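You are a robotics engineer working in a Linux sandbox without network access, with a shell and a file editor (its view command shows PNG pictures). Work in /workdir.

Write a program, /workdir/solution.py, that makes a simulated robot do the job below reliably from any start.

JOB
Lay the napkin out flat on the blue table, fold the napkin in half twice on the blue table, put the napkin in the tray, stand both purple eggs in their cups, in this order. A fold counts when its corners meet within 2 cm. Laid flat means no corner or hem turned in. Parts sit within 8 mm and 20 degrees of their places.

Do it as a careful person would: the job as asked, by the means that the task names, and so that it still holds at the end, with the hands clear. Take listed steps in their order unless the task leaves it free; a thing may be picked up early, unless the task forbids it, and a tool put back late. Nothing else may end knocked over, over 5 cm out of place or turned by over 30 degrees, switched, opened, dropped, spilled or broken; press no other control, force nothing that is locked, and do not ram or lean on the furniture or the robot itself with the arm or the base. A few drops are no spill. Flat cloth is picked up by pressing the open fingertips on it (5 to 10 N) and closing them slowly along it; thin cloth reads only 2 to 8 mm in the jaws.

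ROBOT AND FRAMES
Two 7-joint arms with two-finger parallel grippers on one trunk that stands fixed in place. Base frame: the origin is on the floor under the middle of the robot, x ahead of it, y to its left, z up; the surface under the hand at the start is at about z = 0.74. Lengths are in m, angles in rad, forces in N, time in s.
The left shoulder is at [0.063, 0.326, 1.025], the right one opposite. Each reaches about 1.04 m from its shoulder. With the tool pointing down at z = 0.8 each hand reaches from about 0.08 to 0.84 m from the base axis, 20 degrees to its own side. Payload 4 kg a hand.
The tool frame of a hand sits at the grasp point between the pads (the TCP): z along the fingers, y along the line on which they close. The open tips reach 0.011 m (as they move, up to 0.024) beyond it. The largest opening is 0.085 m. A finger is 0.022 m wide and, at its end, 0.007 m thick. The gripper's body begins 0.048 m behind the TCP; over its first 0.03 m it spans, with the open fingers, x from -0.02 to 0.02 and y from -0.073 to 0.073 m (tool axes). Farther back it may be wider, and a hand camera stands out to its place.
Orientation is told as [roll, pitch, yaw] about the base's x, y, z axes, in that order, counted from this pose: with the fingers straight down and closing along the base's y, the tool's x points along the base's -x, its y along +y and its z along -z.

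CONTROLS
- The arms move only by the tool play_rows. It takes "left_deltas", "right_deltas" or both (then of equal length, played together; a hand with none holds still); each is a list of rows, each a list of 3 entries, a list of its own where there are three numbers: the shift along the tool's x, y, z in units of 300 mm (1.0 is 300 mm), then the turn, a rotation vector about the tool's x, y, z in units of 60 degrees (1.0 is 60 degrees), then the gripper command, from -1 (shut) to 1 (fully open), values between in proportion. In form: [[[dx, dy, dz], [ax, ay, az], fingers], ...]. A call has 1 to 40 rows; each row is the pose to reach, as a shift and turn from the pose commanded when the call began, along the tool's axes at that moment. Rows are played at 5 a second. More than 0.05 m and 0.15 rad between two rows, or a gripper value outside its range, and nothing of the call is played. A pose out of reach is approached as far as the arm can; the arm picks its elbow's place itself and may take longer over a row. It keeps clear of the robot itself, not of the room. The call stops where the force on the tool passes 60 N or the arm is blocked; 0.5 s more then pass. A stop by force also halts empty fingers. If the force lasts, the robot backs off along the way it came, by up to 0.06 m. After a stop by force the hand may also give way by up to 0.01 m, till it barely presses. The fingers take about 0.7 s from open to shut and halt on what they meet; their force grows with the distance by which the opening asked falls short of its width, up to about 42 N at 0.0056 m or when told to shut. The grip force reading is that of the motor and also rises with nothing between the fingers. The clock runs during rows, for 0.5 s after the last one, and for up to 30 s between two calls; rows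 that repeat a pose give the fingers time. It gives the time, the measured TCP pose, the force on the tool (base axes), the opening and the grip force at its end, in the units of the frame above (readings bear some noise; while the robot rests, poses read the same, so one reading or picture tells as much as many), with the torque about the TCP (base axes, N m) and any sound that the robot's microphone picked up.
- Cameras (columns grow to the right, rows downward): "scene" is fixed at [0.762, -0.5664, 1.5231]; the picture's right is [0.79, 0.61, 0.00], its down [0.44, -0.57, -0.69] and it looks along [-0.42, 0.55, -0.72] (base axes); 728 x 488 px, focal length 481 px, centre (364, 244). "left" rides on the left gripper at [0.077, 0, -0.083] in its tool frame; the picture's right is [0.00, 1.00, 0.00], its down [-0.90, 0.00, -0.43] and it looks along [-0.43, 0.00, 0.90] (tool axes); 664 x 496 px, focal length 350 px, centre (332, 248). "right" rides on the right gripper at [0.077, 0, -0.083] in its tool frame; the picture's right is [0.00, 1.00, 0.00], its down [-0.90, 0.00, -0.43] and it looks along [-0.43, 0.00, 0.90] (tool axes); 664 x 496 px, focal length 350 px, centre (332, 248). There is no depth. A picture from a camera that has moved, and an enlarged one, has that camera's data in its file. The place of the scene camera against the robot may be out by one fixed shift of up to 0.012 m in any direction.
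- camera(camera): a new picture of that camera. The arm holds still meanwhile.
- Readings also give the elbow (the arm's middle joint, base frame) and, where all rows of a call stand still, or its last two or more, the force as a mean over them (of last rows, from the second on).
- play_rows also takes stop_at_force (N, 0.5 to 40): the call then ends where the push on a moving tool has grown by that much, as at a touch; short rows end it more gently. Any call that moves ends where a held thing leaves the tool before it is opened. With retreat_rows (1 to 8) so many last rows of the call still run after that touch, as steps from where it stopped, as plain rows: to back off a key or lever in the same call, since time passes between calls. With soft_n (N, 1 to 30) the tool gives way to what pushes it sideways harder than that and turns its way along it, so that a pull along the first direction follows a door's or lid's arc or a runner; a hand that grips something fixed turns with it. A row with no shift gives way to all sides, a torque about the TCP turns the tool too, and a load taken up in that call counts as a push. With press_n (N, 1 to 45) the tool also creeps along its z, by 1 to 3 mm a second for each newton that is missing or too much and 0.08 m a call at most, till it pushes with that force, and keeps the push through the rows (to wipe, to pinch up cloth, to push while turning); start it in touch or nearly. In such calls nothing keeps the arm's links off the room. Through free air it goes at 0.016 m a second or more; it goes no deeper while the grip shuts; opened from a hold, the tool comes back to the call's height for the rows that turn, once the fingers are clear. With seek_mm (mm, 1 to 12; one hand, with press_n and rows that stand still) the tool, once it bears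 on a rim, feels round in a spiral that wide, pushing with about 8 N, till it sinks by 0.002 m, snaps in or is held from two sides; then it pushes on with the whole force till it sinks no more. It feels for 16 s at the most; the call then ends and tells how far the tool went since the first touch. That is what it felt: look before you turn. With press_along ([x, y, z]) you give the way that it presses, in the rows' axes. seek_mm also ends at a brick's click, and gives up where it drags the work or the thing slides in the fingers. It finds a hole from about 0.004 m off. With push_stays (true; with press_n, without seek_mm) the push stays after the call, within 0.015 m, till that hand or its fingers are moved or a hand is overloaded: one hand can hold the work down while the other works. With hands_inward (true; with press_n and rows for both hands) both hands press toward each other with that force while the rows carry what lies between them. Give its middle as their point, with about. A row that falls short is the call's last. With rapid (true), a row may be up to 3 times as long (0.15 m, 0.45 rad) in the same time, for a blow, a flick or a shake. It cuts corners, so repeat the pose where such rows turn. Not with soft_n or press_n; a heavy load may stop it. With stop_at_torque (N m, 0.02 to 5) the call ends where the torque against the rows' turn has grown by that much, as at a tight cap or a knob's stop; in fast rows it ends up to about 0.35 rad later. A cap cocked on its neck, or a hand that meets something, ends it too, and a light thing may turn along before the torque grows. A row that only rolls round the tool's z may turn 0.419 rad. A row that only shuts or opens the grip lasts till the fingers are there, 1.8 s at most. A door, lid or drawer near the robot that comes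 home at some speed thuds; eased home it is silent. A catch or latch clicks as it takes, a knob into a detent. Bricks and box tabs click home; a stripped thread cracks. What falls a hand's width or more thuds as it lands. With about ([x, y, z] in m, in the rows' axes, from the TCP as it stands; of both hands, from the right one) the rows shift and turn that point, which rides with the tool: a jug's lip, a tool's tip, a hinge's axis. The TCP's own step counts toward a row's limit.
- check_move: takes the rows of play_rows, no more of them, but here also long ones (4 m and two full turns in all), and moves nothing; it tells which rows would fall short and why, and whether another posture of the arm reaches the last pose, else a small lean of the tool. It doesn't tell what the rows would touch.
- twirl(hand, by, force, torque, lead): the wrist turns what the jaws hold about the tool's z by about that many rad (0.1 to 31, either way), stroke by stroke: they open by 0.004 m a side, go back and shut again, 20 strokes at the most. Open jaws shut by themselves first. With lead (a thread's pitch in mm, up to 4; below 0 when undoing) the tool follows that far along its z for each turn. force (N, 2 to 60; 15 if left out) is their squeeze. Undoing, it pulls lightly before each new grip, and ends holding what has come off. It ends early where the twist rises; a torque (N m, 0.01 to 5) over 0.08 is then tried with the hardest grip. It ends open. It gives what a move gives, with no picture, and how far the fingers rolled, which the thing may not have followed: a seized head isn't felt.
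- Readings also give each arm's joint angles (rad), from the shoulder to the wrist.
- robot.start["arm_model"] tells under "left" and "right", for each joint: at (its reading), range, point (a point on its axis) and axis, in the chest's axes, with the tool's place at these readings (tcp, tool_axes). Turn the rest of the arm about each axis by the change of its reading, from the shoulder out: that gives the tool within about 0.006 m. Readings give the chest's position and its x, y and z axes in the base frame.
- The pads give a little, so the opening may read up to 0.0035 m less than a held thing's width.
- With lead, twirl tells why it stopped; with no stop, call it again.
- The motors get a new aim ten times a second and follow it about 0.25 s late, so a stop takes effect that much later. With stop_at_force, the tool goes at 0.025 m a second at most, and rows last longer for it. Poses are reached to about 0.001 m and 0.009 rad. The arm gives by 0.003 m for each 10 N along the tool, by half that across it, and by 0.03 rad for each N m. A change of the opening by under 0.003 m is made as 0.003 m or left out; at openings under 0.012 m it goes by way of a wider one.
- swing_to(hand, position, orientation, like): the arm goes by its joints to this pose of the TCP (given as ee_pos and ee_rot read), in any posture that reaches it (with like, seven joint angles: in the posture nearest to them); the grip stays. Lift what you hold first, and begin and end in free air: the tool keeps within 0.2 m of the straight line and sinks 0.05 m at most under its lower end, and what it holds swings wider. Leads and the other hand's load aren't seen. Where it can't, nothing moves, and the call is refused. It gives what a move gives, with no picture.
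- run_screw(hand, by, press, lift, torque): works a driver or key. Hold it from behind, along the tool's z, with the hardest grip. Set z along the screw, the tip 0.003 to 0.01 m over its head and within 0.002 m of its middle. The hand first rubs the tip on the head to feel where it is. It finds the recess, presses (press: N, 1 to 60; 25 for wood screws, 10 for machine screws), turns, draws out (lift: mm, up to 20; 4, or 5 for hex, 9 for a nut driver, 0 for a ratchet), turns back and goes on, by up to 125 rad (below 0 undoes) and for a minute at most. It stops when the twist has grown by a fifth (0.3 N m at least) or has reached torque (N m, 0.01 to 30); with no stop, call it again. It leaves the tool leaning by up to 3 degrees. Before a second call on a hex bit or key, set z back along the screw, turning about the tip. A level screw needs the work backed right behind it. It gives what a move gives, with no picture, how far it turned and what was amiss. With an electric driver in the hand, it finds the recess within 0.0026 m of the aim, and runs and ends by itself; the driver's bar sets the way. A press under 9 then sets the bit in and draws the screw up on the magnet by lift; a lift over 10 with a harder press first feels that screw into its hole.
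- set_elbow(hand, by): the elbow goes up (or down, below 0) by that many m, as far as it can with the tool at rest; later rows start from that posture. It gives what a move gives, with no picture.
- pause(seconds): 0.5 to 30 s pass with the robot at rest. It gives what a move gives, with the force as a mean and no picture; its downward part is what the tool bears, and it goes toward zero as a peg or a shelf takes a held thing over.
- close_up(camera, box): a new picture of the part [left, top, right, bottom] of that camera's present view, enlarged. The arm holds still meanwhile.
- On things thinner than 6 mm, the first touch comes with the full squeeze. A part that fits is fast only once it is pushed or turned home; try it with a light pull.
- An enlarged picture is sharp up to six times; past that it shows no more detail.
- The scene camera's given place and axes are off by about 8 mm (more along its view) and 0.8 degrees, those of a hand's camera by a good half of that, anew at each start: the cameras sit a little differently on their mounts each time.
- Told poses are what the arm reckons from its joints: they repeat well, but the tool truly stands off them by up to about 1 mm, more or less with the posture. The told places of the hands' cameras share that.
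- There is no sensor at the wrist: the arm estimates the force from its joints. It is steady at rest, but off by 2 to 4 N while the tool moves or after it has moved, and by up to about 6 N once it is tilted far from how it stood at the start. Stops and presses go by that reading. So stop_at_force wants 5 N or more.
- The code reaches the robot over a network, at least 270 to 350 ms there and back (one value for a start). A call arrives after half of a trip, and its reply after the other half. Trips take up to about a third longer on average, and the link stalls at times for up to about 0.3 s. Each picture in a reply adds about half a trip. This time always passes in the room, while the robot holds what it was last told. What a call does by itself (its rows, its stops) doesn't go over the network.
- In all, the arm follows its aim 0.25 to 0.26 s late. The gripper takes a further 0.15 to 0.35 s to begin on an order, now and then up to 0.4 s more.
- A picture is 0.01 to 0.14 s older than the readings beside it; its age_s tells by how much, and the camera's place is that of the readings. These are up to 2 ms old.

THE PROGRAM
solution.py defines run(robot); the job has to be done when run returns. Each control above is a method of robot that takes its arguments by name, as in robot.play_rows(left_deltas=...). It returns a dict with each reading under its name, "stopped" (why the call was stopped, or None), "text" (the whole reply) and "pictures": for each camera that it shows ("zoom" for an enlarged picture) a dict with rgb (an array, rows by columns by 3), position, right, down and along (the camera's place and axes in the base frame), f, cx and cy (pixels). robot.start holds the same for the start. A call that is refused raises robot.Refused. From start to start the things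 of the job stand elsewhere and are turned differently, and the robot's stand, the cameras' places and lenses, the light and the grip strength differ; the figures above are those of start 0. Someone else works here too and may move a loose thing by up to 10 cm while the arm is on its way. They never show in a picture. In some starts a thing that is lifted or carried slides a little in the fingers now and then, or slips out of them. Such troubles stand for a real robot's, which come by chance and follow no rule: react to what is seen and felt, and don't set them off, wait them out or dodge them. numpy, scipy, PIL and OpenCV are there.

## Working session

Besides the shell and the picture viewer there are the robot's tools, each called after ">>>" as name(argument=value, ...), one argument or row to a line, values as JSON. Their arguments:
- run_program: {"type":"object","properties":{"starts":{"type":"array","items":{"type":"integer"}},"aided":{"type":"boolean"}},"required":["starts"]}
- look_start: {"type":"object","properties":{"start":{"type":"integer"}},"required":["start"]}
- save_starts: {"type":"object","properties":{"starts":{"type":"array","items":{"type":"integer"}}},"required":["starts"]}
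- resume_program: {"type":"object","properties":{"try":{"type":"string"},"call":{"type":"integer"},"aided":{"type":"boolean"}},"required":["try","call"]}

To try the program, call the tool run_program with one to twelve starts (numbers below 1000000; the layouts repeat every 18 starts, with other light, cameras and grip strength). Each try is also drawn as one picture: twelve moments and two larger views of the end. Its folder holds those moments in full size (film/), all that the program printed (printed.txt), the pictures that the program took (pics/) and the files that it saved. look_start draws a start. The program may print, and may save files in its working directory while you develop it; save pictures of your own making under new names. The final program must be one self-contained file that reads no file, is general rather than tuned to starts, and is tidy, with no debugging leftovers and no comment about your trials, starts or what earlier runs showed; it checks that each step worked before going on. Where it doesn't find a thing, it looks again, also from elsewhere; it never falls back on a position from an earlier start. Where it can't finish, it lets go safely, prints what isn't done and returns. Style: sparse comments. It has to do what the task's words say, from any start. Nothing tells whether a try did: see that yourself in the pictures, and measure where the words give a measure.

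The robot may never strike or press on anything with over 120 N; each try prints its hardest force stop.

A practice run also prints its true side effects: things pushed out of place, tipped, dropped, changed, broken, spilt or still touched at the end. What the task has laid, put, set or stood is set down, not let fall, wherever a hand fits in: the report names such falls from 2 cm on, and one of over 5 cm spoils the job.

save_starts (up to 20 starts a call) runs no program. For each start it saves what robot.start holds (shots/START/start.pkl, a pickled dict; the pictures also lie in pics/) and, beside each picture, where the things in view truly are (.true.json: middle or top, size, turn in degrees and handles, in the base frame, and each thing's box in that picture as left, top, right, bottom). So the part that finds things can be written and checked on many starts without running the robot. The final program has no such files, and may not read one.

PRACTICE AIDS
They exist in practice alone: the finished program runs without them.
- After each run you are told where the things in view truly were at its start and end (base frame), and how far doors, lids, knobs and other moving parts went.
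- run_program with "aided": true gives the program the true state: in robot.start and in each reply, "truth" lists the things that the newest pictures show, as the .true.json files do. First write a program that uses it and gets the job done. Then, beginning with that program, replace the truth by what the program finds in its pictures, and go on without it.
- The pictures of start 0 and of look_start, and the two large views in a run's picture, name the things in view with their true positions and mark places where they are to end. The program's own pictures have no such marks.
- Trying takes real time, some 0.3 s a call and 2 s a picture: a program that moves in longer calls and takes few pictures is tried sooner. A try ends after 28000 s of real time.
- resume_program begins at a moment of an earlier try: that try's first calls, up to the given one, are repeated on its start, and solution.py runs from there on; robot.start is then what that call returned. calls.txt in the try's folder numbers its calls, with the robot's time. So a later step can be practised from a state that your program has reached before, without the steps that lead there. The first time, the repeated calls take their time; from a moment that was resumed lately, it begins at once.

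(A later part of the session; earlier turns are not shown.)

```bash
cd /workdir/dev && cat job.py
```

```text
class GiveUp(Exception):
    pass


Grip = namedtuple("Grip", "pose inward turn")
Hold = namedtuple("Hold", "p inward corner slant")
SIGN = {"left": 1, "right": -1}
OTHER = {"left": "right", "right": "left"}
CLOTH_Z = TABLE + 0.001
HELD = 0.0008
BITE = (-0.006, 0.037)
INSET = 0.03
PATIENCE = 2000


def on_table(hand, p):
    """The pose within reach, leaning if it can so that both fingertips stay level."""
    level = in_reach(hand, p, heading(p.yaw))
    return grounded(level if level and np.linalg.norm(level.lean) < 0.8 else reachable(hand, p))


def ahead(hand, p):
    """The pose within reach, leaning away from the robot where the hand comes close to it."""
    return reachable(hand, p.but(lean=p.lean + FAR * np.clip(3 * (0.33 - p.tip[0]), 0, 0.55)))


def awkward(p):
    """How ill the pose suits a pinch: by its lean, by uneven fingertips and by a low camera."""
    return (2 * max(np.linalg.norm(p.lean) - 0.3, 0) + 30 * max(abs(p.rot[2, 1]) - 0.07, 0)
            + 200 * max(0.05 - (p.rot @ EYE)[2], 0))


def grip_at(hand, point, inward, bite=BITE, then=None, tilt=0.0):
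    """A pinch with the fingers that far inward of the point, and room in the wrist to face another way then."""
    tip = v3(point + inward * np.mean(bite), CLOTH_Z)
    turn = 0 if then is None else np.clip(wrap(angle(then) - angle(inward)), -1.7, 1.7)
    p = on_table(hand, pose(tip, fit_yaw(hand, tip, angle(inward) - PI / 2, turn), bite[1] - bite[0]))
    return Grip(p.but(lean=p.lean - tilt * inward), inward, turn)


def room(poses):
    """The gap between the two hands, each taken as a few balls."""
    balls = [[(p.back(d).tip, r) for d, r in ((0.03, 0.035), (0.1, 0.055), (0.17, 0.05), (0.25, 0.06), (0.33, 0.07))]
             + [(p.tip + p.rot @ EYE, 0.04)] for p in poses.values()]
    return min(dist(p, q) - r - s for p, r in balls[0] for q, s in balls[1]) if len(balls) == 2 else 1


def outward(hand, hold, way):
    """Which way the held edge faces once the napkin is laid."""
    return heading(hold.slant) * (way, SIGN[hand])


def spread_grips(holds, way):
    return {h: grip_at(h, k.p, k.inward, BITE, -outward(h, k, way), 0.04) for h, k in holds.items()}


def hem_stretches(cloth):
    """Stretches of the outline, anticlockwise, that may be one hem: worth, length, and the holds at either end."""
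    line, n = cloth.line, len(cloth.line)
    hull = cv2.convexHull(line.astype(np.float32))
    dents = np.array([cv2.pointPolygonTest(hull, p, True) for p in line.tolist()])

    def smooth(i, run):
        return -40 * dents.take(i + np.arange(run), mode="wrap").max()

    def plain(i):
        return [Hold(*cloth.edge(line[i % n]), None, 0)]

    def by(k, lead, side):
        across = unit(lead + side)
        return [Hold(*cloth.edge(k.p + INSET * lead), k.p, 0), Hold(*cloth.edge(k.p + INSET * side), k.p, PI / 2),
                Hold(k.p + INSET * across, across, k.p, PI / 4)]

    corners = [k for k in cloth.points() if k.match > 0.6]
    for k in corners:
        i = cloth.index(k.p)
        yield 1.5 + smooth(i, 270), 0.23, by(k, k.a, k.b), plain(i + 270)
        yield 1.5 + smooth(i - 270, 270), 0.23, plain(i - 270), by(k, k.b, k.a)
        for m in corners:
            run = (cloth.index(m.p) - i) % n
            if abs(k.kind - m.kind) == 1 or 320 < run < 1100 * dist(k.p, m.p) < 400:
                yield 3 if 250 < run < 420 else 1.5, SIDE - 2 * INSET, by(k, k.a, k.b), by(m, m.b, m.a)
    if cloth.area > 0.8 * SIDE ** 2:
        frame = cloth.frame()
        for p, q in zip(frame, np.roll(frame, -1, 0)):
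            ends = [[Hold(*cloth.edge(r), None, 0)] for r in (p + INSET * unit(q - p), q - INSET * unit(q - p))]
            yield 2.9 - 20 * (cloth.gap(p) + cloth.gap(q)), min(dist(ends[0][0].p, ends[1][0].p), SIDE - 2 * INSET), *ends
    for i in range(0, n, 40):
        yield smooth(i, 240), 0.22, plain(i), plain(i + 240)


def best_holds(cloth, spent, clear):
    """Where the hands should take the napkin, how far apart to draw them, and whether to lay it along x or against it."""
    options = []
    for worth, span, firsts, seconds in hem_stretches(cloth):
        for first, second, way in itertools.product(firsts, seconds, (1, -1)):
            holds = dict(zip(HANDS, (second, first)[::way]))
            chord, (dx, dy) = dist(first.p, second.p), holds["left"].p - holds["right"].p
            if dy < (0.03 if dx < 0 else 0.1) or not all(cloth.true[cloth.index(k.p)] and clear(k.p) for k in holds.values()):
                continue
            poses = {h: g.pose for h, g in spread_grips(holds, way).items()}
            score = worth + 4 * chord - abs(dx) - 0.5 * (bool(first.slant) + bool(second.slant)) - sum(map(awkward, poses.values()))
            score -= 0.8 * sum(dist(holds["left"].p, p) + dist(holds["right"].p, q) < 0.1 for p, q in spent)
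            if room(poses) > 0.01:
                options.append((score, holds, max(span - 0.005, min(chord, 0.26)) - 0.018 * (bool(first.slant) + bool(second.slant)), way))
    return max(options, key=lambda option: option[0])[1:] if options else None


class Job:
    def __init__(self, robot):
        self.arms = Arms(robot)

    # Looking

    def survey(self):
        """Finds the tray and the cups, and from the cups how the hand cameras really sit."""
        A = self.arms
        first = A.robot.start["pictures"]["right"]
        A.swing("right", pose([0.45, -0.28, 1.02], PI, OPEN))
        A.swing("left", pose([0.45, 0.26, 1.02], PI, OPEN))
        for aim in ((0.48, -0.18), (0.58, -0.18), (0.38, -0.18), (0.48, -0.35), (0.48, 0.0)):
            A.travel({"right": aimed("right", v3(aim, RIM), 0.68, lean=(-0.3, 0))})
            wide = A.shot("right")
            tray = find_tray(wide)
            cups = tray and find_cups(wide, tray[0], 0.15)
            if cups is not None:
                break
        else:
            raise GiveUp("the tray with the cups was not found")
        for _ in range(3):
            views = []
            for hand in ("right", "left"):
                if hand == "left":
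                    A.travel({"right": pose([0.4, cups[0, 1] - 0.4, 1.0], PI - 0.5, OPEN)})
                straight = angle(cups[0] - SHOULDER[hand][:2]) + PI
                for far, turn, aside in ((0.45, 0, 0.13), (0.45, 0, -0.13), (0.4, 1.2, 0), (0.2, 1.2, 0), (0.2, -1.2, 0), (0.4, -1.2, 0)):
                    yaw = straight + turn
                    A.travel({hand: aimed(hand, v3(cups.mean(0) + aside * perp(heading(yaw)), CUP_TOP), far, yaw)})
                    pic = A.shot(hand)
                    seen = find_cups(pic, cups.mean(0), 0.04)
                    log("cups", hand, far, seen)  #D
                    if seen is not None:
                        views.append((hand, pic, seen))
            A.travel({"left": pose([0.45, cups[0, 1] + 0.4, 1.05], PI, OPEN)})
            if all(sum(v[0] == h for v in views) >= 4 for h in HANDS):
                mount, cups, misfit = calibrate(views)
                log("calib", A.reply["time"], mount["left"], mount["right"], cups, float(misfit))  #D
                if misfit < 5:
                    break
        else:
            raise GiveUp("the hand cameras could not be checked on the cups")
        A.mount, self.cups = mount, cups
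        self.tray, self.tray_way = find_tray(corrected(wide, mount["right"])) or tray
        log("tray", self.tray, self.tray_way)  #D
        self.edge = self.tray[0] - 0.205
        self.site = np.array([max(self.edge + 0.05, 0.31) + SIDE / 2, self.tray[1] + 0.38])

    def over_tray(self, xy, margin):
        off = xy - self.tray
        return (abs(off @ self.tray_way) < TRAY[0] / 2 + margin) & (abs(off @ perp(self.tray_way)) < TRAY[1] / 2 + margin)

    def cloth_in(self, pic, lo, hi, near=None):
        plan = Plan(pic, lo, hi, CLOTH_Z)
        x, y = plan.grid.transpose(2, 0, 1)
        return find_cloth(plan, ~self.over_tray(plan.grid, 0.016) & (x > self.edge + 0.008) & (y < self.tray[1] + 0.735), near)

    def rest(self, hand):
        y = self.site[1] + (0.35 if hand == "left" else -0.42)
        return pose([0.42, y, 1.0], fit_yaw(hand, [0.42, y], PI, 0, 2 * PI), OPEN)

    def overview(self, aim=None, hand="left", busy=False):
        """The whole napkin from above; with busy, the other hand stays where it is."""
        A = self.arms
        aim, cloth = self.site if aim is None else aim, None
        for elsewhere in ((0.15, 0), (0, 0.2), (0, -0.2), (-0.1, 0)):
            goals = {hand: aimed(hand, v3(aim, TABLE), 0.66, lean=(-0.3, 0))}
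            A.travel(goals if busy else {**goals, OTHER[hand]: self.rest(OTHER[hand])})
            cloth = self.cloth_in(A.shot(hand), aim - 0.35, aim + 0.35)
            report("overview", A, cloth)  #D
            if cloth and (cloth.whole or busy or dist(cloth.middle, aim) < 0.03):
                break
            aim = cloth.middle if cloth else self.site + elsewhere
        if not cloth:
            raise GiveUp("the napkin was not found")
        return cloth

    def close_looks(self, grips, points):
        """The napkin round each point, seen from just over the grip there."""
        A = self.arms
        views = {h: aimed(h, v3(p, TABLE), 0.21, grips[h].pose.yaw, grips[h].pose.lean) for h, p in points.items()}
        if room(views) < 0.01:
            views = {h: g.pose.back(0.12).but(width=OPEN) for h, g in grips.items()}
        A.travel(views)
        return {h: self.cloth_in(A.shot(h), p - 0.09, p + 0.09, p) for h, p in points.items()}

    def confirmed(self, holds, grips):
        """The holds as they look from close by, or None if the napkin is no longer there."""
        fresh = {}
        for h, cloth in self.close_looks(grips, {h: k.p + 0.01 * k.inward for h, k in holds.items()}).items():
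            k = holds[h]
            if not cloth or cloth.gap(k.p if k.corner is None else k.corner) > 0.025:
                return None
            same = [c.p - k.corner for c in cloth.points() if k.corner is not None and dist(c.p, k.corner) < 0.02 and c.match > 0.6]
            p = k.p + sum(same[:1])
            fresh[h] = k._replace(p=p if k.slant else cloth.edge(p)[0])
        return fresh

    # Handling cloth

    def pinch(self, grips, tries, least=HELD, most=0.02, step=0.006, press=7):
        """Presses the open fingertips down and shuts them; tells whether all hold cloth.

        Each try says how much wider the outer and the inner finger start, and whether the outer one does the closing alone."""
        A = self.arms
        todo = grips
        for k, (outer, inner, sweep) in enumerate(tries):
            poses = {h: g.pose.moved(v3(g.inward) * (inner - outer) / 2).but(width=g.pose.width + outer + inner) for h, g in todo.items()}
            if k:
                self.stroke({h: -tries[k - 1][2] * g.inward for h, g in todo.items()}, max(p.width for p in poses.values()))
            if not A.travel({h: p.back(0.04) for h, p in poses.items()}, ({h: p.back(0.005) for h, p in poses.items()}, 0.03), height=0.78):
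                return False
            now = dict(A.at)
            wide = max(p.width for p in poses.values())
            parts = [1] * 4 + list(np.linspace(1, 0.015 / wide, round(wide / step) - 1)) + [0] * 3
            A.play([{h: now[h].but(width=now[h].width * f).moved(v3(g.inward) * sweep * now[h].width / 2 * (1 - f)) for h, g in todo.items()}
                    for f in parts], press_n=press)
            log("  pinch", A.reply["time"], [(h, np.round(A.at[h].lean, 2).tolist(), round(A.at[h].yaw, 2), A.width(h)) for h in todo])  #D
            todo = {h: g for h, g in grips.items() if not least < A.width(h) < most}
            if not todo:
                return True
        return False

    def holding(self, hands=HANDS):
        return all(HELD < self.arms.width(h) < 0.02 for h in hands)

    def carry(self, *legs, **kw):
        """Goes through the legs, also after one hand has lost the cloth; tells whether all hands still hold it."""
        A = self.arms
        hands = list(legs[0][0])
        rows = A.route(*legs)
        for _ in range(4):
            if A.play(rows, **kw) or "left the tool" not in (A.reply["stopped"] or ""):
                break
            log("  lost", [A.width(h) for h in hands])  #D
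            if all(A.width(h) < HELD for h in hands):
                break
            i = min(range(len(rows)), key=lambda i: dist(rows[i][hands[0]].tip, A.at[hands[0]].tip))
            rows = between(A.at, rows[i]) + rows[i + 1:]
        return not A.reply["stopped"] and self.holding(hands)

    def let_go(self, hands=HANDS, width=0.05):
        A = self.arms
        height = max(A.at[h].tip[2] * self.holding([h]) for h in hands)
        if height > 0.78:
            ahead = max(self.edge + 0.2 - min(A.at[h].tip[0] for h in hands), 0) if height > 0.95 else 0
            over = {h: A.at[h].moved((ahead, 0, 0)) for h in hands}
            A.go({h: reachable(h, p) for h, p in over.items()}, ({h: reachable(h, p.but(tip=v3(p.tip, 0.765))) for h, p in over.items()}, 0.025))
        now = {h: A.at[h].but(width=max(width, A.at[h].width)) for h in hands}
        A.play([now] * 3 + between(now, {h: p.back(0.06) for h, p in now.items()}, 0.025))

    def stroke(self, ways, width=OPEN, rows=9):
        """Presses the shut fingers down and opens them: one stays, the other strokes the cloth the given way."""
        now = dict(self.arms.at)
        self.arms.play([{h: now[h].but(width=width * f).moved(v3(way) * width / 2 * f) for h, way in ways.items()}
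                        for f in [0] * 4 + list(np.linspace(0.15, 1, rows)) + [1]], press_n=6)

    def sweep(self, starts, way):
        """Sets the fingers down shut at the starts and sweeps from there, with the moving finger a little raised."""
        A = self.arms
        starts = {h: p.but(lean=p.lean - 0.03 * way) for h, p in starts.items()}
        A.go(({h: A.at[h].but(tip=v3(A.at[h].tip, TABLE + 0.045)) for h in starts}, 0.02),
             ({h: p.moved(0.04 * UP) for h, p in starts.items()}, 0.02, 5), (starts, 0.015))
        self.stroke({h: way for h in starts}, rows=13)
        self.let_go(starts)

    # Laying flat

    def draw_apart(self, span):
        """Lifts the held cloth a little and draws the hands that far apart, or until it is taut; gives how far they are."""
        A = self.arms
        self.carry(({h: reachable(h, A.at[h].moved(0.06 * UP)) for h in HANDS}, 0.02))
        chord = A.at["left"].tip - A.at["right"].tip
        more = span - np.linalg.norm(chord)
        if more > 0.005 and self.holding():
            self.carry(({h: reachable(h, A.at[h].moved(SIGN[h] * unit(chord) * more / 2)) for h in HANDS}, 0.005), stop_at_force=12)
            if A.reply["stopped"] and self.holding():
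                return dist(A.at["left"].tip, A.at["right"].tip) - 0.015
        return span

    def spread(self, holds, grips, span, way, turn_over, flap=0.0):
        """Hangs the napkin from both hands and lays it down, trailing, along x or against it."""
        A = self.arms
        forward = -way if turn_over else way
        end = self.site[0] + forward * (SIDE / 2 - BITE[1] - flap)

        def at(back, z):
            back, z = (back - flap, z - flap) if z > 0.8 else (back, z)
            row = {h: pose([end - forward * back, self.site[1] + SIGN[h] * span / 2, z], g.pose.yaw + g.turn, 0) for h, g in grips.items()}
            return {h: on_table(h, p) if z < 0.8 else ahead(h, p) for h, p in row.items()}

        while room(at(0.25, 1.13)) < 0.01:
            span += 0.01
        span = self.draw_apart(span)
        if room(at(0.25, 1.13)) < 0.01 or not any(self.holding([h]) for h in HANDS):
            return
        top = at(0.39, 1.085)
        lift = [(at(0.25, 1.13), 0.04), (top, 0.02), (top, 1, 5)]
        lay = [(at(0.37, 1.07), 0.025), (at(0.27, 1.035), 0.025), (at(0.025, 0.765), 0.025), (at(0, TABLE + 0.004), 0.012)]
        if forward > 0 and self.edge > 0.22 and VAR.get("edge"):
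            rim = end - self.edge + flap
            lift = [(at(0.25, 1.13), 0.04), (at(rim + 0.035, 1.13), 0.025), (at(rim + 0.035, 1.085), 1, 4)]
            lay = [(at(rim + 0.035, 1.01), 0.025), (at(rim - 0.06, 1.0), 0.025), (at(rim - 0.2, 0.93), 0.025), *lay[2:]]
        held = self.carry(*lift, *lay)
        if held and turn_over:
            A.play([{h: A.at[h].but(width=OPEN) for h in HANDS}] * 3)
            self.sweep(at(0.03 + flap, TABLE + 0.004), np.array([forward, 0]))
        elif held:
            self.stroke({h: outward(h, k, way) for h, k in holds.items()}, 0.06)
        log("  laid", A.reply["time"], way, span, held, turn_over)  #D

    def at_corners(self, cloth):
        """For the near and for the far pair of corners, the ways inward and a function for poses on them."""
        frame = cloth.frame()
        first = min(range(4), key=lambda i: frame[i] @ (1, -1))
        for pair in ((first, first + 1), (first - 1, first - 2)):
            corners = {h: frame[i % 4] for h, i in zip(HANDS, pair)}
            inward = {h: unit(cloth.middle - p) for h, p in corners.items()}
            yield inward, lambda within, z: {h: on_table(h, pose(v3(p + inward[h] * within, TABLE + z), fit_yaw(h, p, angle(inward[h]) + PI / 2), 0))
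                                             for h, p in corners.items()}

    def stroke_corners(self, cloth):
        for inward, at in self.at_corners(cloth):
            self.arms.travel(at(0.092, 0.04), (at(0.092, 0.004), 0.015), height=0.79)
            self.stroke({h: -way for h, way in inward.items()})
            self.arms.go({h: self.arms.at[h].back(0.045) for h in HANDS})

    def press_corners(self, cloth):
        A = self.arms
        for _, at in self.at_corners(cloth):
            A.travel(at(0.065, 0.03), (at(0.045, 0.007), 0.012), (at(0.014, 0.004), 0.008), height=0.79)
            A.play([dict(A.at)] * 5, press_n=6)
            A.go({h: A.at[h].back(0.05) for h in HANDS})

    def flatten(self):
        """Gives the four corners of the napkin once it lies flat, or None if it will not."""
        A = self.arms
        aim, spent, turn_over, stuck = self.site + (0.06, 0), [], False, 0
        for _ in range(10):
            cloth = self.overview(aim)
            stuck = stuck + 1 if cloth.area < 0.55 * SIDE ** 2 else 0
            aim, stroked = None, cloth.flat(0.88, 0.3, 0.042, 0.045) and not cloth.flat(0.965, 0.338, 0.008, 0.008)
            if stroked:
                self.stroke_corners(cloth)
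                TAG[0] = "stroked"  #D
                cloth = self.overview()
            if cloth.flat(0.93, 0.325, 0.016, 0.018):
                self.press_corners(cloth)
                TAG[0] = "pressed"  #D
                cloth = self.overview()
                if cloth.flat(0.965, 0.338, 0.0105, 0.012):
                    self.kind = cloth.kind()
                    return cloth.frame()
            if A.reply["time"] > VAR.get("limit", 1e9):  #D
                raise GiveUp("time")  #D
            choice = best_holds(cloth, spent, lambda p: not self.over_tray(p, 0.03))
            if not choice or stuck > 3 or A.reply["time"] > PATIENCE:
                break
            holds, span, way = choice
            # What the strokes have not opened is tucked under.
            turn_over = stroked and not turn_over and not any(k.slant for k in holds.values()) and max(map(cloth.gap, cloth.frame())) > 0.0105
            TAG[0] = f"w{way}" + "T" * int(turn_over)  #D
            log("CYCLE", TAG[0], span, *[x for k in holds.values() for x in (k.p, "-CDS"[(k.corner is not None) + round(k.slant / (PI / 4))])])  #D
            spent.append([k.p for k in holds.values()])
            holds = self.confirmed(holds, spread_grips(holds, way))
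            if holds:
                grips = spread_grips(holds, way)
                if self.pinch(grips, [(0, 0, 1), (0, 0.02, 0), (0, 0.035, 0)]):
                    self.spread(holds, grips, span, way, turn_over)
                    spent = [[A.at[h].tip[:2] for h in HANDS]]
                self.let_go()
        return None

    # Folding

    def fold_once(self, square):
        """Lifts the napkin by its middle line, so that it hangs doubled, and draws it back on over the table's edge, hems trailing."""
        A = self.arms
        f, grips, half = begun_at(square, FAR), {}, 2 * CHECK + 0.001
        mark(self.arms, f[3], unit(f[3] - f[0]), [(f[0], f[3]), (f[1], f[2])])  #D
        for h, p, q in (("left", f[1], f[2]), ("right", f[3], f[0])):
            grips[h] = grip_at(h, (p + q) / 2 + 0.018 * perp(unit(q - p)) + 0.0015 * FAR, unit(q - p), (-half, half))
        if not self.pinch(grips, [(w, w, 0) for w in (0, 0.001, 0.002)], most=0.0055, step=0.004, press=9):
            return self.let_go()
        held = dict(A.at)
        start, turn = np.mean([p.tip[:2] for p in held.values()], 0), PI / 2 - angle(held["left"].tip - held["right"].tip)

        def at(x, z, part=1.0):
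            middle, spin = start + part * ((x, self.site[1]) - start), Rot.from_rotvec(UP * turn * part)
            return {h: ahead(h, pose(spin.apply(p.tip - v3(start, TABLE)) * (0.993, 0.993, 1) + v3(middle, TABLE + z), p.yaw + turn * part, 0))
                    for h, p in held.items()}

        beyond, goal = self.edge - 0.035, self.site[0] - 2 * CHECK
        if self.carry((at(0, 0.03, 0), 0.01)) and self.carry((at(0, 0.185, 0), 0.025), (at(beyond, 0.185, 0.5), 0.025), (at(beyond, 0.185), 0.02), (at(beyond, 0.175), 1, 4)):
            pair("hung", A, True)  #D
            log("  hung", A.at["left"].tip, A.reply["left_joint angles"], A.reply["right_joint angles"])  #D
            path = [(beyond, 0.14), (beyond + 0.012, 0.11), (self.edge + 0.04, 0.1), (self.edge + 0.11, 0.075), (goal - 0.025, 0.035), (goal, 0.01)]
            if self.carry(*[(at(x, z), 0.015) for x, z in path]):
                pair("landed", A, True)  #D
                now = {h: A.at[h].but(width=0.03) for h in HANDS}
                A.play([now] * 4 + between(now, {h: p.moved(v3(0.04 * FAR)) for h, p in now.items()}, 0.015))
        self.let_go()

    def press_down(self, corners, inward, z):
        """Slides the shut fingers out over the corners, just above them, and presses them down."""
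        A = self.arms

        def at(within, up):
            return {h: on_table(h, pose(v3(p + inward[h] * within, TABLE + z + up), fit_yaw(h, p, angle(inward[h]) + PI / 2), 0)) for h, p in corners.items()}

        A.travel(at(0.08, 0.035), (at(0.07, 0.003), 0.012), (at(0.02, 0), 0.008), height=0.79)
        A.play([{h: A.at[h] for h in corners}] * 5, press_n=6)
        A.go({h: A.at[h].back(0.05) for h in corners})

    def folded(self):
        TAG[0] = "folded"  #D
        cloth = self.overview()
        pair("look", self.arms)  #D
        gaps("FOLD", self.arms)  #D
        return cloth

    def neat(self, cloth, folds):
        return cloth.folds(FAR) == folds and (not cloth.faults(FAR, self.kind) or VAR.get("accept"))

    def fold_twice(self, cloth, within):
        """Turns the right end of the doubled napkin over onto its left end, held that far within the open side."""
        A = self.arms
        f = cloth.facing(FAR)
        along, across = unit(f[2] - f[3]), unit(f[0] + f[1] - f[2] - f[3])
        mark(self.arms, f[2], along, None)  #D
        grip = grip_at("left", f[3] + within * across, along, (-0.005, 0.038))

        def over(t, z):
            shift = along * 0.0215 + (f[2] - f[3] - VAR["short"] * along) * t
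            return {"left": reachable("left", grip.pose.moved(v3(shift, z - 0.001)).but(width=0))}

        # Tilted so that the outer finger rests on the table and the inner one on the cloth.
        tilted = {"left": grip._replace(pose=grip.pose.but(lean=grip.pose.lean - 0.03 * along))}
        if not (self.pinch(tilted, [(0, 0, 1)], press=10) and self.carry((over(0.08, 0.04), 0.025), (over(0.2, 0.08), 0.025), (over(0.2, 0.08), 1, 2))
                and A.width("left") > 0.0022):
            log("  missed", A.width("left"))  #D
            A.go((over(0, 0.004), 0.015))
            self.stroke({"left": -along}, 0.06)
            return self.let_go(["left"])
        pair("lifted", A, True)  #D
        arc = [(over(t, z), 0.025) for t, z in ((0.3, 0.095), (0.5, 0.11), (0.75, 0.085), (0.9, 0.045))]
        self.carry(*arc, (over(1, 0.01), 0.015))
        pair("carried", A, True)  #D
        self.let_go(["left"], OPEN)
        self.neat(self.folded(), 2)  #D
        self.press_down({"left": f[2]}, {"left": unit(across - VAR["aim"] * along)}, 0.012)

    def open_up(self, cloth):
        """Hangs a napkin that is folded once from its top layer, and lays it down on its other face; tells whether it got hold."""
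        frame = cloth.facing(FAR)
        along = unit(frame[3] - frame[2])
        inward, holds, grips = perp(along), {}, {}
        for h, corner in zip(HANDS, frame[2:]):
            point = corner + SIGN[h] * INSET * along
            places = point + np.mgrid[22:37, -22:-7].reshape(2, -1).T @ np.array([inward, along]) / 1000
            depth = (cloth.weave(places, inward, along, 2)[1] - point) @ inward
            holds[h] = Hold(point, inward, None, 0)
            grips[h] = grip_at(h, point, inward, (depth - 0.001, depth + 2 * CHECK + 0.001), -outward(h, holds[h], -1))
        held = self.pinch(grips, [(0, 0, 0), (0.001, 0.001, 0), (0.001 - CHECK, 0.001 + CHECK, 0)], most=0.0028, step=0.004)
        if held:
            self.spread(holds, grips, SIDE - 2 * INSET - 0.005, -1, True, 0.021)
        self.let_go()
        return held

    def shake_out(self, cloth):
        """Hangs the napkin from the top layer near its open corner, and lays it down trailing."""
        A = self.arms
        corner = cloth.line[np.argmax(cloth.line @ heading(2.36))]
        inward = unit(cloth.middle - corner)
        grip = grip_at("left", corner + 0.048 * inward if cloth.true[cloth.index(corner)] else cloth.middle, inward, (-0.017, 0.017))
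        grip = grip._replace(pose=grip.pose.moved((TRAY_FLOOR - TABLE) * UP))

        def at(t, z):
            return {"left": reachable("left", pose(v3(self.site + t * heading(0.85), z), grip.pose.yaw, 0))}

        A.travel({"right": self.rest("right")})
        if self.pinch({"left": grip}, [(w, w, 0) for w in (0, 0.005, 0.013)]):
            up = [({"left": reachable("left", A.at["left"].moved(z * UP))}, step) for z, step in ((0.06, 0.02), (0.44, 0.04))]
            self.carry(*up, (at(-0.2, 1.2), 0.03), (at(-0.2, 1.2), 1, 4), (at(-0.1, 1.12), 0.03), (at(0.17, 0.78), 0.03), (at(0.2, 0.75), 0.015))
        self.let_go(["left"])

    def fold_napkin(self):
        """Gives the napkin once it lies folded twice; begins anew where a fold does not come out right."""
        while self.arms.reply["time"] < PATIENCE:
            square = self.flatten()
            log("VARIANT", VAR)  #D
            if square is not None:
                self.fold_once(square)
            cloth = self.folded()
            for within in (0.05, 0.06, 0.04):
                if square is not None and self.neat(cloth, 1):
                    self.fold_twice(cloth, within)
                    cloth = self.folded()
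            if square is not None and self.neat(cloth, 2):
                return cloth
            log("REDO", self.arms.reply["time"])  #D
            if cloth.area < 0.6 * SIDE ** 2 and not (cloth.folds(FAR) == 1 and self.open_up(cloth)):
                self.shake_out(cloth)
        raise GiveUp("the napkin would not fold with its corners meeting")
```

```bash
cd /workdir/dev && cat vis.py
```

```text
def project(pic, pts):
    d = np.asarray(pts, float) - pic["position"]
    w = np.maximum(d @ pic["along"], 1e-6)
    return np.stack([d @ pic["right"] / w * pic["f"] + pic["cx"] - 0.5,
                     d @ pic["down"] / w * pic["f"] + pic["cy"] - 0.5], -1)


def onto(pic, uv, z):
    u, v = (np.asarray(uv, float) + 0.5 - [pic["cx"], pic["cy"]]).T / pic["f"]
    ray = np.multiply.outer(u, pic["right"]) + np.multiply.outer(v, pic["down"]) + pic["along"]
    return pic["position"][:2] + ray[..., :2] * (z - pic["position"][2]) / ray[..., 2:]


def corrected(pic, mount):
    told = np.stack([pic["right"], pic["down"], pic["along"]], 1)
    right, down, along = (told @ Rot.from_rotvec(mount[:3]).as_matrix()).T
    return dict(pic, position=pic["position"] + told @ mount[3:], right=right, down=down, along=along)


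class Plan:
    """A hand camera's picture laid onto a level plane; rows run along x, columns along y."""

    def __init__(self, pic, lo, hi, z, res=0.001):
        self.lo, self.res = np.array(lo, float), res
        self.grid = np.stack(np.meshgrid(np.arange(lo[0], hi[0], res), np.arange(lo[1], hi[1], res), indexing="ij"), -1)
        u, v = project(pic, np.insert(self.grid, 2, z, -1)).astype(np.float32).transpose(2, 0, 1)
        self.rgb = cv2.remap(pic["rgb"], u, v, cv2.INTER_LINEAR).astype(np.float32)
        rows, cols = pic["rgb"].shape[:2]
        fingers = np.interp(abs(u - pic["cx"]) / pic["f"], *FINGERS) if pic.get("open", True) else 0.05
        self.seen = (u > 0) & (v > 0) & (u < cols - 1) & (v < rows - 1) & ((v - pic["cy"]) / pic["f"] < fingers)
        r, _, b = cv2.GaussianBlur(self.rgb, (0, 0), 0.7).transpose(2, 0, 1)
        self.warm = (r - b) / (r + b + 8)

    def xy(self, rc):
        return self.lo + np.asarray(rc, float) * self.res

    def at(self, img, xy):
        return ndimage.map_coordinates(img, np.moveaxis((xy - self.lo) / self.res, -1, 0), np.float32, order=1)

    def disc(self, across):
        n = int(across / self.res) | 1
        return cv2.getStructuringElement(cv2.MORPH_ELLIPSE, (n, n))

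    def opened(self, mask, across):
        return cv2.morphologyEx(mask.astype(np.uint8), cv2.MORPH_OPEN, self.disc(across)) > 0

    def blobs(self, mask, least):
        n, labels, stats, _ = cv2.connectedComponentsWithStats(mask.astype(np.uint8))
        return [labels == i for i in sorted(range(1, n), key=lambda i: -stats[i, 4]) if stats[i, 4] * self.res ** 2 > least]


def find_tray(pic):
    """Middle of the tray and the direction of its long side."""
    plan = Plan(pic, (0.1, -0.6), (0.9, 0.3), RIM, 0.002)
    wood = plan.seen & (plan.warm > 0.15) & (plan.rgb[..., 0] > 0.95 * plan.rgb[..., 1])
    pieces = plan.blobs(plan.opened(wood, 0.03), 0.001)
    for n in range(1, len(pieces) + 1):
        box = cv2.boxPoints(cv2.minAreaRect(plan.grid[np.any(pieces[:n], 0)].astype(np.float32))).astype(float)
        short, long = sorted((box[1] - box[0], box[2] - box[1]), key=np.linalg.norm)
        if dist([np.linalg.norm(long), np.linalg.norm(short)], TRAY) < 0.02:
            return box.mean(0), unit(long) * np.sign(long[0])
    return None


def find_rims(pic, near, within):
    """Middles of what look like cups' rims, the plainest first."""
    plan = Plan(pic, near - within - 0.07, near + within + 0.07, CUP_TOP)
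    blue = np.log(cv2.GaussianBlur(plan.rgb[..., 2], (0, 0), 0.8) + 10)

    def ring(way, r):
        return np.roll(blue, tuple(np.rint(-way * r / plan.res).astype(int)), (0, 1))

    def exact(middle):
        radii = CUP_R + np.arange(-0.003, 0.003, 0.0001)
        ridge = sum(w * plan.at(blue, middle + WAYS[:, None] * (radii + d)[:, None]) for w, d in ((2, 0), (-1, 0.003), (-1, -0.003)))
        rim = middle + WAYS * radii[ridge.argmax(1), None]
        return optimize.least_squares(lambda c: np.linalg.norm(rim - c[:2], axis=1) - c[2], [*middle, CUP_R],
                                      loss="soft_l1", f_scale=0.0003).x[:2]

    score = sum(np.clip(ring(w, CUP_R) - np.maximum(ring(w, CUP_R - 0.004), ring(w, CUP_R + 0.004)), -0.05, 0.1) for w in WAYS) / 32
    score[cv2.erode(plan.seen.astype(np.uint8), plan.disc(0.056), borderValue=0) == 0] = 0
    peaks = np.argwhere((score == ndimage.maximum_filter(score, 15)) & (score > 0.015))
    return [exact(plan.xy(p)) for p in sorted(peaks, key=lambda p: -score[tuple(p)])[:6]]


def find_cups(pic, near, within, eggs=()):
    """Middles of the two cups, the left one first; a cup may be hidden under one of the eggs."""
    places = find_rims(pic, near, within) + [egg[:2] for egg in eggs]
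    pairs = (np.array([p, q]) for i, p in enumerate(places) for q in places[:i] if abs(dist(p, q) - CUP_GAP) < 0.006)
    return next((pair[np.argsort(-pair[:, 1])] for pair in pairs), None)


def calibrate(views):
    """Mount errors of the hand cameras from views (hand, picture, the cups in it); also the cups and the misfit."""
    pixels = [project(pic, np.insert(cups, 2, CUP_TOP, 1)) for _, pic, cups in views]

    def misfit(x):
        mount, cups = dict(zip(HANDS, x[:12].reshape(2, 6))), x[12:].reshape(2, 2)
        off = [onto(corrected(pic, mount[h]), uv, CUP_TOP) - cups for (h, pic, _), uv in zip(views, pixels)]
        return np.concatenate([np.ravel([(d.mean(0) / 0.001, (d[0] - d[1]) / 0.0004) for d in off]),
                               x[:12] / np.tile([0.015] * 3 + [0.008] * 3, 2)])

    fit = optimize.least_squares(misfit, np.r_[np.zeros(12), views[-1][2].ravel()], loss="soft_l1", x_scale=0.01)
    return dict(zip(HANDS, fit.x[:12].reshape(2, 6))), fit.x[12:].reshape(2, 2), abs(fit.fun[:-12]).max()


def fit_line(pts):
    middle = pts.mean(0)
    _, s, axes = np.linalg.svd(pts - middle, full_matrices=False)
    return middle, axes[0], s[1] / math.sqrt(len(pts))


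def begun_at(frame, way):
    """The anticlockwise corners, beginning at the side that faces that way."""
    return np.roll(frame, -min(range(4), key=lambda i: perp(unit(frame[i - 3] - frame[i])) @ way), 0)


def square_of(mm, a, b):
    return np.mgrid[-mm:mm + 1, -mm:mm + 1].reshape(2, -1).T @ np.array([a, b]) / 1000


KINDS = ((0, 0), (0, 1), (1, 0), (1, 1))
Corner = namedtuple("Corner", "p a b kind match")


class Cloth:
    """The napkin's outline in a plan, anticlockwise, a point to the millimetre."""

    def __init__(self, plan, mask, known):
        self.plan, self.mask = plan, mask
        self.area = mask.sum() * plan.res ** 2
        self.middle = plan.grid[mask].mean(0)
        line = max(cv2.findContours(mask.astype(np.uint8), cv2.RETR_EXTERNAL, cv2.CHAIN_APPROX_NONE)[0], key=len)
        line = ndimage.gaussian_filter1d(plan.xy(line[:, 0, ::-1]), 1.0, axis=0, mode="wrap")
        line = np.vstack([line, line[:1]])
        run = np.r_[0, np.cumsum(np.linalg.norm(np.diff(line, axis=0), axis=1))]
        line = np.stack([np.interp(np.arange(0, run[-1], 0.001), run, k) for k in line.T], -1)
        self.line = line if cross(line, np.roll(line, -1, 0)).sum() > 0 else line[::-1]
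        self.true = plan.at(cv2.erode(known.astype(np.uint8), plan.disc(0.008), borderValue=0), self.line) > 0.99
        self.whole = self.true.mean() > 0.995

    def index(self, p):
        return int(np.linalg.norm(self.line - p, axis=1).argmin())

    def gap(self, p):
        return dist(self.line[self.index(p)], p)

    def edge(self, p):
        """The place on the outline nearest to p, and the way inward from it."""
        part = self.line.take(self.index(p) + np.arange(-13, 14), axis=0, mode="wrap")
        return part.mean(0), perp(unit(part[-8:].mean(0) - part[:8].mean(0)))

    def weave(self, places, a, b, n, kinds=KINDS):
        """Where among the places n by n checks start best: how well, there, and which of the first two stripes are yellow."""
        g = (np.arange(3 * n) + 0.5) / 3
        v = self.plan.at(self.plan.warm, places[:, None, None] + CHECK * (g[:, None, None] * a + g[:, None] * b)).reshape(len(places), -1)
        v -= v.mean(1, keepdims=True)
        models = [np.array([0, 0.33, 1])[((g.astype(int) + i) % 2)[:, None] + (g.astype(int) + j) % 2].ravel() for i, j in kinds]
        match = v @ np.array([unit(m - m.mean()) for m in models]).T / (np.linalg.norm(v, axis=1, keepdims=True) + 1e-9)
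        i, k = np.unravel_index(match.argmax(), match.shape)
        return float(match[i, k]), places[i], kinds[k]

    def kind(self):
        """Whether the outermost stripes of the flat napkin are yellow, at its right and at its far hem."""
        f = self.facing(FAR)
        a, b = unit(f[1] - f[0]), unit(f[3] - f[0])
        return self.weave(f.mean(0) + square_of(5, a, b), a, b, 6)[2]

    def top_corner(self, centre, a, b, kind, least):
        """Follows the top layer's checks from the napkin's centre out to its corner of that kind; None if they break off."""
        p, kinds = centre + (2 * CHECK - 0.002) * (a + b), [kind, (1 - kind[0], 1 - kind[1])]
        self.chain = []  #D
        for k in range(8):
            match, p, _ = self.weave(p + CHECK * (a + b) + square_of(3 if k else 14, a, b), a, b, 2, [kinds[k % 2]])
            self.chain.append(match)  #D
            if match < least:
                return None
        return p + 2 * CHECK * (a + b)

    def points(self):
        """The outline's pointed places, the likeliest true corners first."""
        c, n = self.line, len(self.line)
        a, b = np.roll(c, -14, 0) - c, np.roll(c, 14, 0) - c
        turn = np.arctan2(cross(a, b), (a * b).sum(1)) % (2 * PI)
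        found = []
        for i in np.flatnonzero((turn == ndimage.minimum_filter1d(turn, 21, mode="wrap")) & (turn < 2.3)):
            sides = [(i + s * np.arange(3, 26)) % n for s in (1, -1)]
            (m, a, bend_a), (k, b, bend_b) = (fit_line(c[s]) for s in sides)
            a, b = a * np.sign(a @ (m - c[i])), b * np.sign(b @ (k - c[i]))
            if cross(a, b) > 0.5 and self.true[sides].all():
                p = m + a * cross(k - m, b) / cross(a, b)
                (small, _, kind), (large, _, same) = (max((self.weave(p[None], a * s, b * s, k) for s in (0.92, 1, 1.1)), key=lambda w: w[0]) for k in (2, 3))
                kind, same = sum(kind), sum(same)
                faults = 0.6 * max(abs(a @ b) - 0.2, 0) + 200 * max(bend_a, bend_b, 0.0006) - 0.12 + 60 * max(dist(p, c[i]) - 0.003, 0)
                found.append(Corner(p, a, b, kind, 0.7 * small + 0.3 * large * (kind == same) - faults))
        return sorted(found, key=lambda k: -k.match)

    def frame(self):
        """The four corners of the outline's straight sides, anticlockwise."""
        box = cv2.boxPoints(cv2.minAreaRect(self.line.astype(np.float32))).astype(float)
        box = box if cross(box[1] - box[0], box[2] - box[1]) > 0 else box[::-1]
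        sides = []
        for p, q in zip(box, np.roll(box, -1, 0)):
            along, depth = (self.line - p) @ unit(q - p), (self.line - p) @ perp(unit(q - p))
            part = self.line[(along > 0.03) & (along < dist(p, q) - 0.03) & (depth < 0.05)]
            part = part if len(part) > 20 else np.linspace(p, q)
            for _ in range(3):
                middle, way, _ = fit_line(part)
                part = part[(part - middle) @ perp(way) * np.sign(way @ (q - p)) < 0.005]
            sides.append((middle, way))
        return np.array([m + a * cross(k - m, b) / cross(a, b) for (m, a), (k, b) in zip(sides, sides[-1:] + sides)])

    def flat(self, share, side, blunt, dent):
        """Whether it shows that share of a square, with no shorter side, no blunter corner and no deeper dent."""
        if self.area < share * SIDE ** 2:
            return False
        frame = self.frame()
        sides = np.roll(frame, -1, 0) - frame
        within = np.min([(self.line - p) @ perp(unit(s)) for p, s in zip(frame, sides)], 0)
        log("  square", float(self.area / SIDE ** 2), float(np.linalg.norm(sides, axis=1).min()), [round(1000 * self.gap(p)) for p in frame], float(within.max()))  #D
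        return np.linalg.norm(sides, axis=1).min() > side and max(map(self.gap, frame)) < blunt and within.max() < dent

    def facing(self, way):
        return begun_at(self.frame(), way)

    def folds(self, crease):
        """How often it is folded in half, roughly, with the first crease facing that way; 0 if not so."""
        if not 0.2 < self.area / SIDE ** 2 < 0.56:
            return 0
        f = self.facing(crease)
        sides = np.linalg.norm(np.roll(f, -1, 0) - f, axis=1)
        count = 1 if sides[0] > 0.26 else 2
        return count * int(abs(sides * (count / 2, 1, count / 2, 1) - SIDE / 2).max() < 0.03 and perp(unit(f[0] - f[1])) @ crease > 0.9)

    def faults(self, crease, kind, slack=0.0):
        """For each open corner of the folded napkin that does not meet, by its side, how far its top layer is off; None if turned in."""
        f, (i, j) = self.facing(crease), kind
        sides, middle = np.linalg.norm(np.roll(f, -1, 0) - f, axis=1), (f[0] + f[1]) / 2
        across, found = unit(f[2] + f[3] - 2 * middle), {}
        if sides[0] > 0.26:
            quarters = {"left": (middle, f[1], f[2], (1 - i, 1 - j), sides[1]), "right": (middle, f[0], f[3], (i, 1 - j), sides[3])}
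        else:
            quarters = {"left": (f[0], f[1], f[2], (i, j), sides)}
        for h, (centre, end, corner, stripes, sizes) in quarters.items():
            top = self.top_corner(centre, unit(end - centre), across, stripes, 0.72 - 15 * slack)
            log("  corner", h, np.rint(sizes * 1000), round(1000 * self.gap(corner)), round(min(self.chain), 2), top is not None and np.rint(1000 * (top - corner)))  #D
            if top is None or dist(top, corner) > 0.0135 + slack or self.gap(corner) > 0.011 + slack or abs(sizes - 0.1775).max() > 0.0145 + slack:
                found[h] = None if top is None else top - corner
        return found


def find_cloth(plan, known, near=None):
    """The checked cloth among the warm-coloured patches of the known part of the plan."""
    known = known & plan.seen
    if known.mean() < 0.1:
        return None
    table = np.percentile(plan.warm[known], 10)
    checks = abs(plan.warm - cv2.blur(plan.warm, plan.disc(0.03).shape)) > 0.08
    yellow = (plan.rgb[..., 1] > 1.4 * plan.rgb[..., 2]) & (plan.rgb[..., 0] > plan.rgb[..., 1])
    blobs = plan.blobs(plan.opened(known & (plan.warm > table + 0.17), 0.003), 0.001)
    blobs = [b for b in blobs if checks[b].mean() > 0.2 and yellow[b].mean() > 0.08]
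    if near is not None:
        blobs.sort(key=lambda b: np.linalg.norm(plan.grid[b] - near, axis=1).min())
    return Cloth(plan, ndimage.binary_fill_holes(blobs[0]), known) if blobs else None


def find_cloth_in_tray(pic, tray, way, hand=(0, 0)):
    """The napkin on the tray's floor, where its white and yellow checks differ from the wood, but for the part round the hand."""
    plan = Plan(pic, tray - 0.22, tray + 0.22, TRAY_FLOOR + 0.005)
    u, v = (plan.grid - tray) @ way, (plan.grid - tray) @ perp(way)
    floor = plan.seen & (abs(u) < TRAY[0] / 2 - 0.012) & (abs(v) < TRAY[1] / 2 - 0.012)
    yellow = plan.opened(floor & (plan.warm > np.median(plan.warm[floor]) + 0.15), 0.005)
    white = plan.opened(floor & (plan.warm < np.median(plan.warm[floor]) - 0.12), 0.005)
    white &= (u < 0.095) | (abs(v) > 0.07)
    checked = cv2.morphologyEx((yellow | white).astype(np.uint8), cv2.MORPH_CLOSE, np.ones((31, 31))) > 0
    blobs = plan.blobs(checked & (np.linalg.norm(plan.grid - hand, axis=2) > 0.06), 0.01)
    if not blobs:
        return None
    hull = cv2.convexHull(cv2.findNonZero(blobs[0].astype(np.uint8)))
    return Cloth(plan, cv2.fillConvexPoly(np.zeros(floor.shape, np.uint8), hull, 1) > 0, floor)


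Egg = namedtuple("Egg", "middle axis")


def find_eggs(pic, z=CUP_TOP):
    """For each egg its rough middle, taken to be that high, and its outline as the normals of planes that touch it."""
    r, g, b = cv2.GaussianBlur(pic["rgb"].astype(np.float32), (0, 0), 1.0).transpose(2, 0, 1)
    purple = cv2.morphologyEx((np.minimum(r, b) > 1.1 * g + 2).astype(np.uint8), cv2.MORPH_OPEN, np.ones((5, 5)))
    for line in cv2.findContours(purple, cv2.RETR_EXTERNAL, cv2.CHAIN_APPROX_NONE)[0]:
        extent = ((line[:, 0] + 0.5 - [pic["cx"], pic["cy"]]) @ WAYS.T).max(0) + 0.3
        normals = np.c_[WAYS, -extent / pic["f"]] @ np.array([pic["right"], pic["down"], pic["along"]])
        normals /= np.linalg.norm(normals, axis=1, keepdims=True)
        ray = np.linalg.lstsq(normals, np.full(len(WAYS), -0.023), rcond=None)[0]
        scale = (z - pic["position"][2]) / ray[2]
        if 0.7 < scale < 1.35:
            yield pic["position"] + ray * scale, normals[normals[:, 2] > -0.25]


def fit_egg(views, near):
    """The egg, its axis toward the pointed end, that fits the views (camera's place, outline); None if none does."""
    if len(views) < 2:
        return None
    normals, offsets = np.vstack([n for _, n in views]), np.concatenate([n @ (eye - near) for eye, n in views])

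    def misfit(x):
        u = normals @ unit(x[3:])
        bulge = np.sqrt(EGG_R ** 2 * (1 - u * u) + (EGG_L * u) ** 2) - EGG_POINT * u * (1 - u * u)
        return np.r_[normals @ x[:3] + 1000 * (bulge - offsets), np.linalg.norm(x[3:]) - 1]

    fits = [optimize.least_squares(misfit, [0, 0, 0, *axis], loss="soft_l1", f_scale=0.3)
            for axis in (UP, *map(v3, WAYS[::8]), *(unit(v3(way, 1)) for way in WAYS[4::8]))]
    best = min(fits, key=lambda fit: (fit.x[5] < -0.4, fit.cost))
    axis = unit(best.x[3:])
    log("  fit", len(views), near + best.x[:3] / 1000, axis, float(np.median(abs(best.fun))))  #D
    return Egg(near + best.x[:3] / 1000, axis) if np.median(abs(best.fun)) < 1 else None
```

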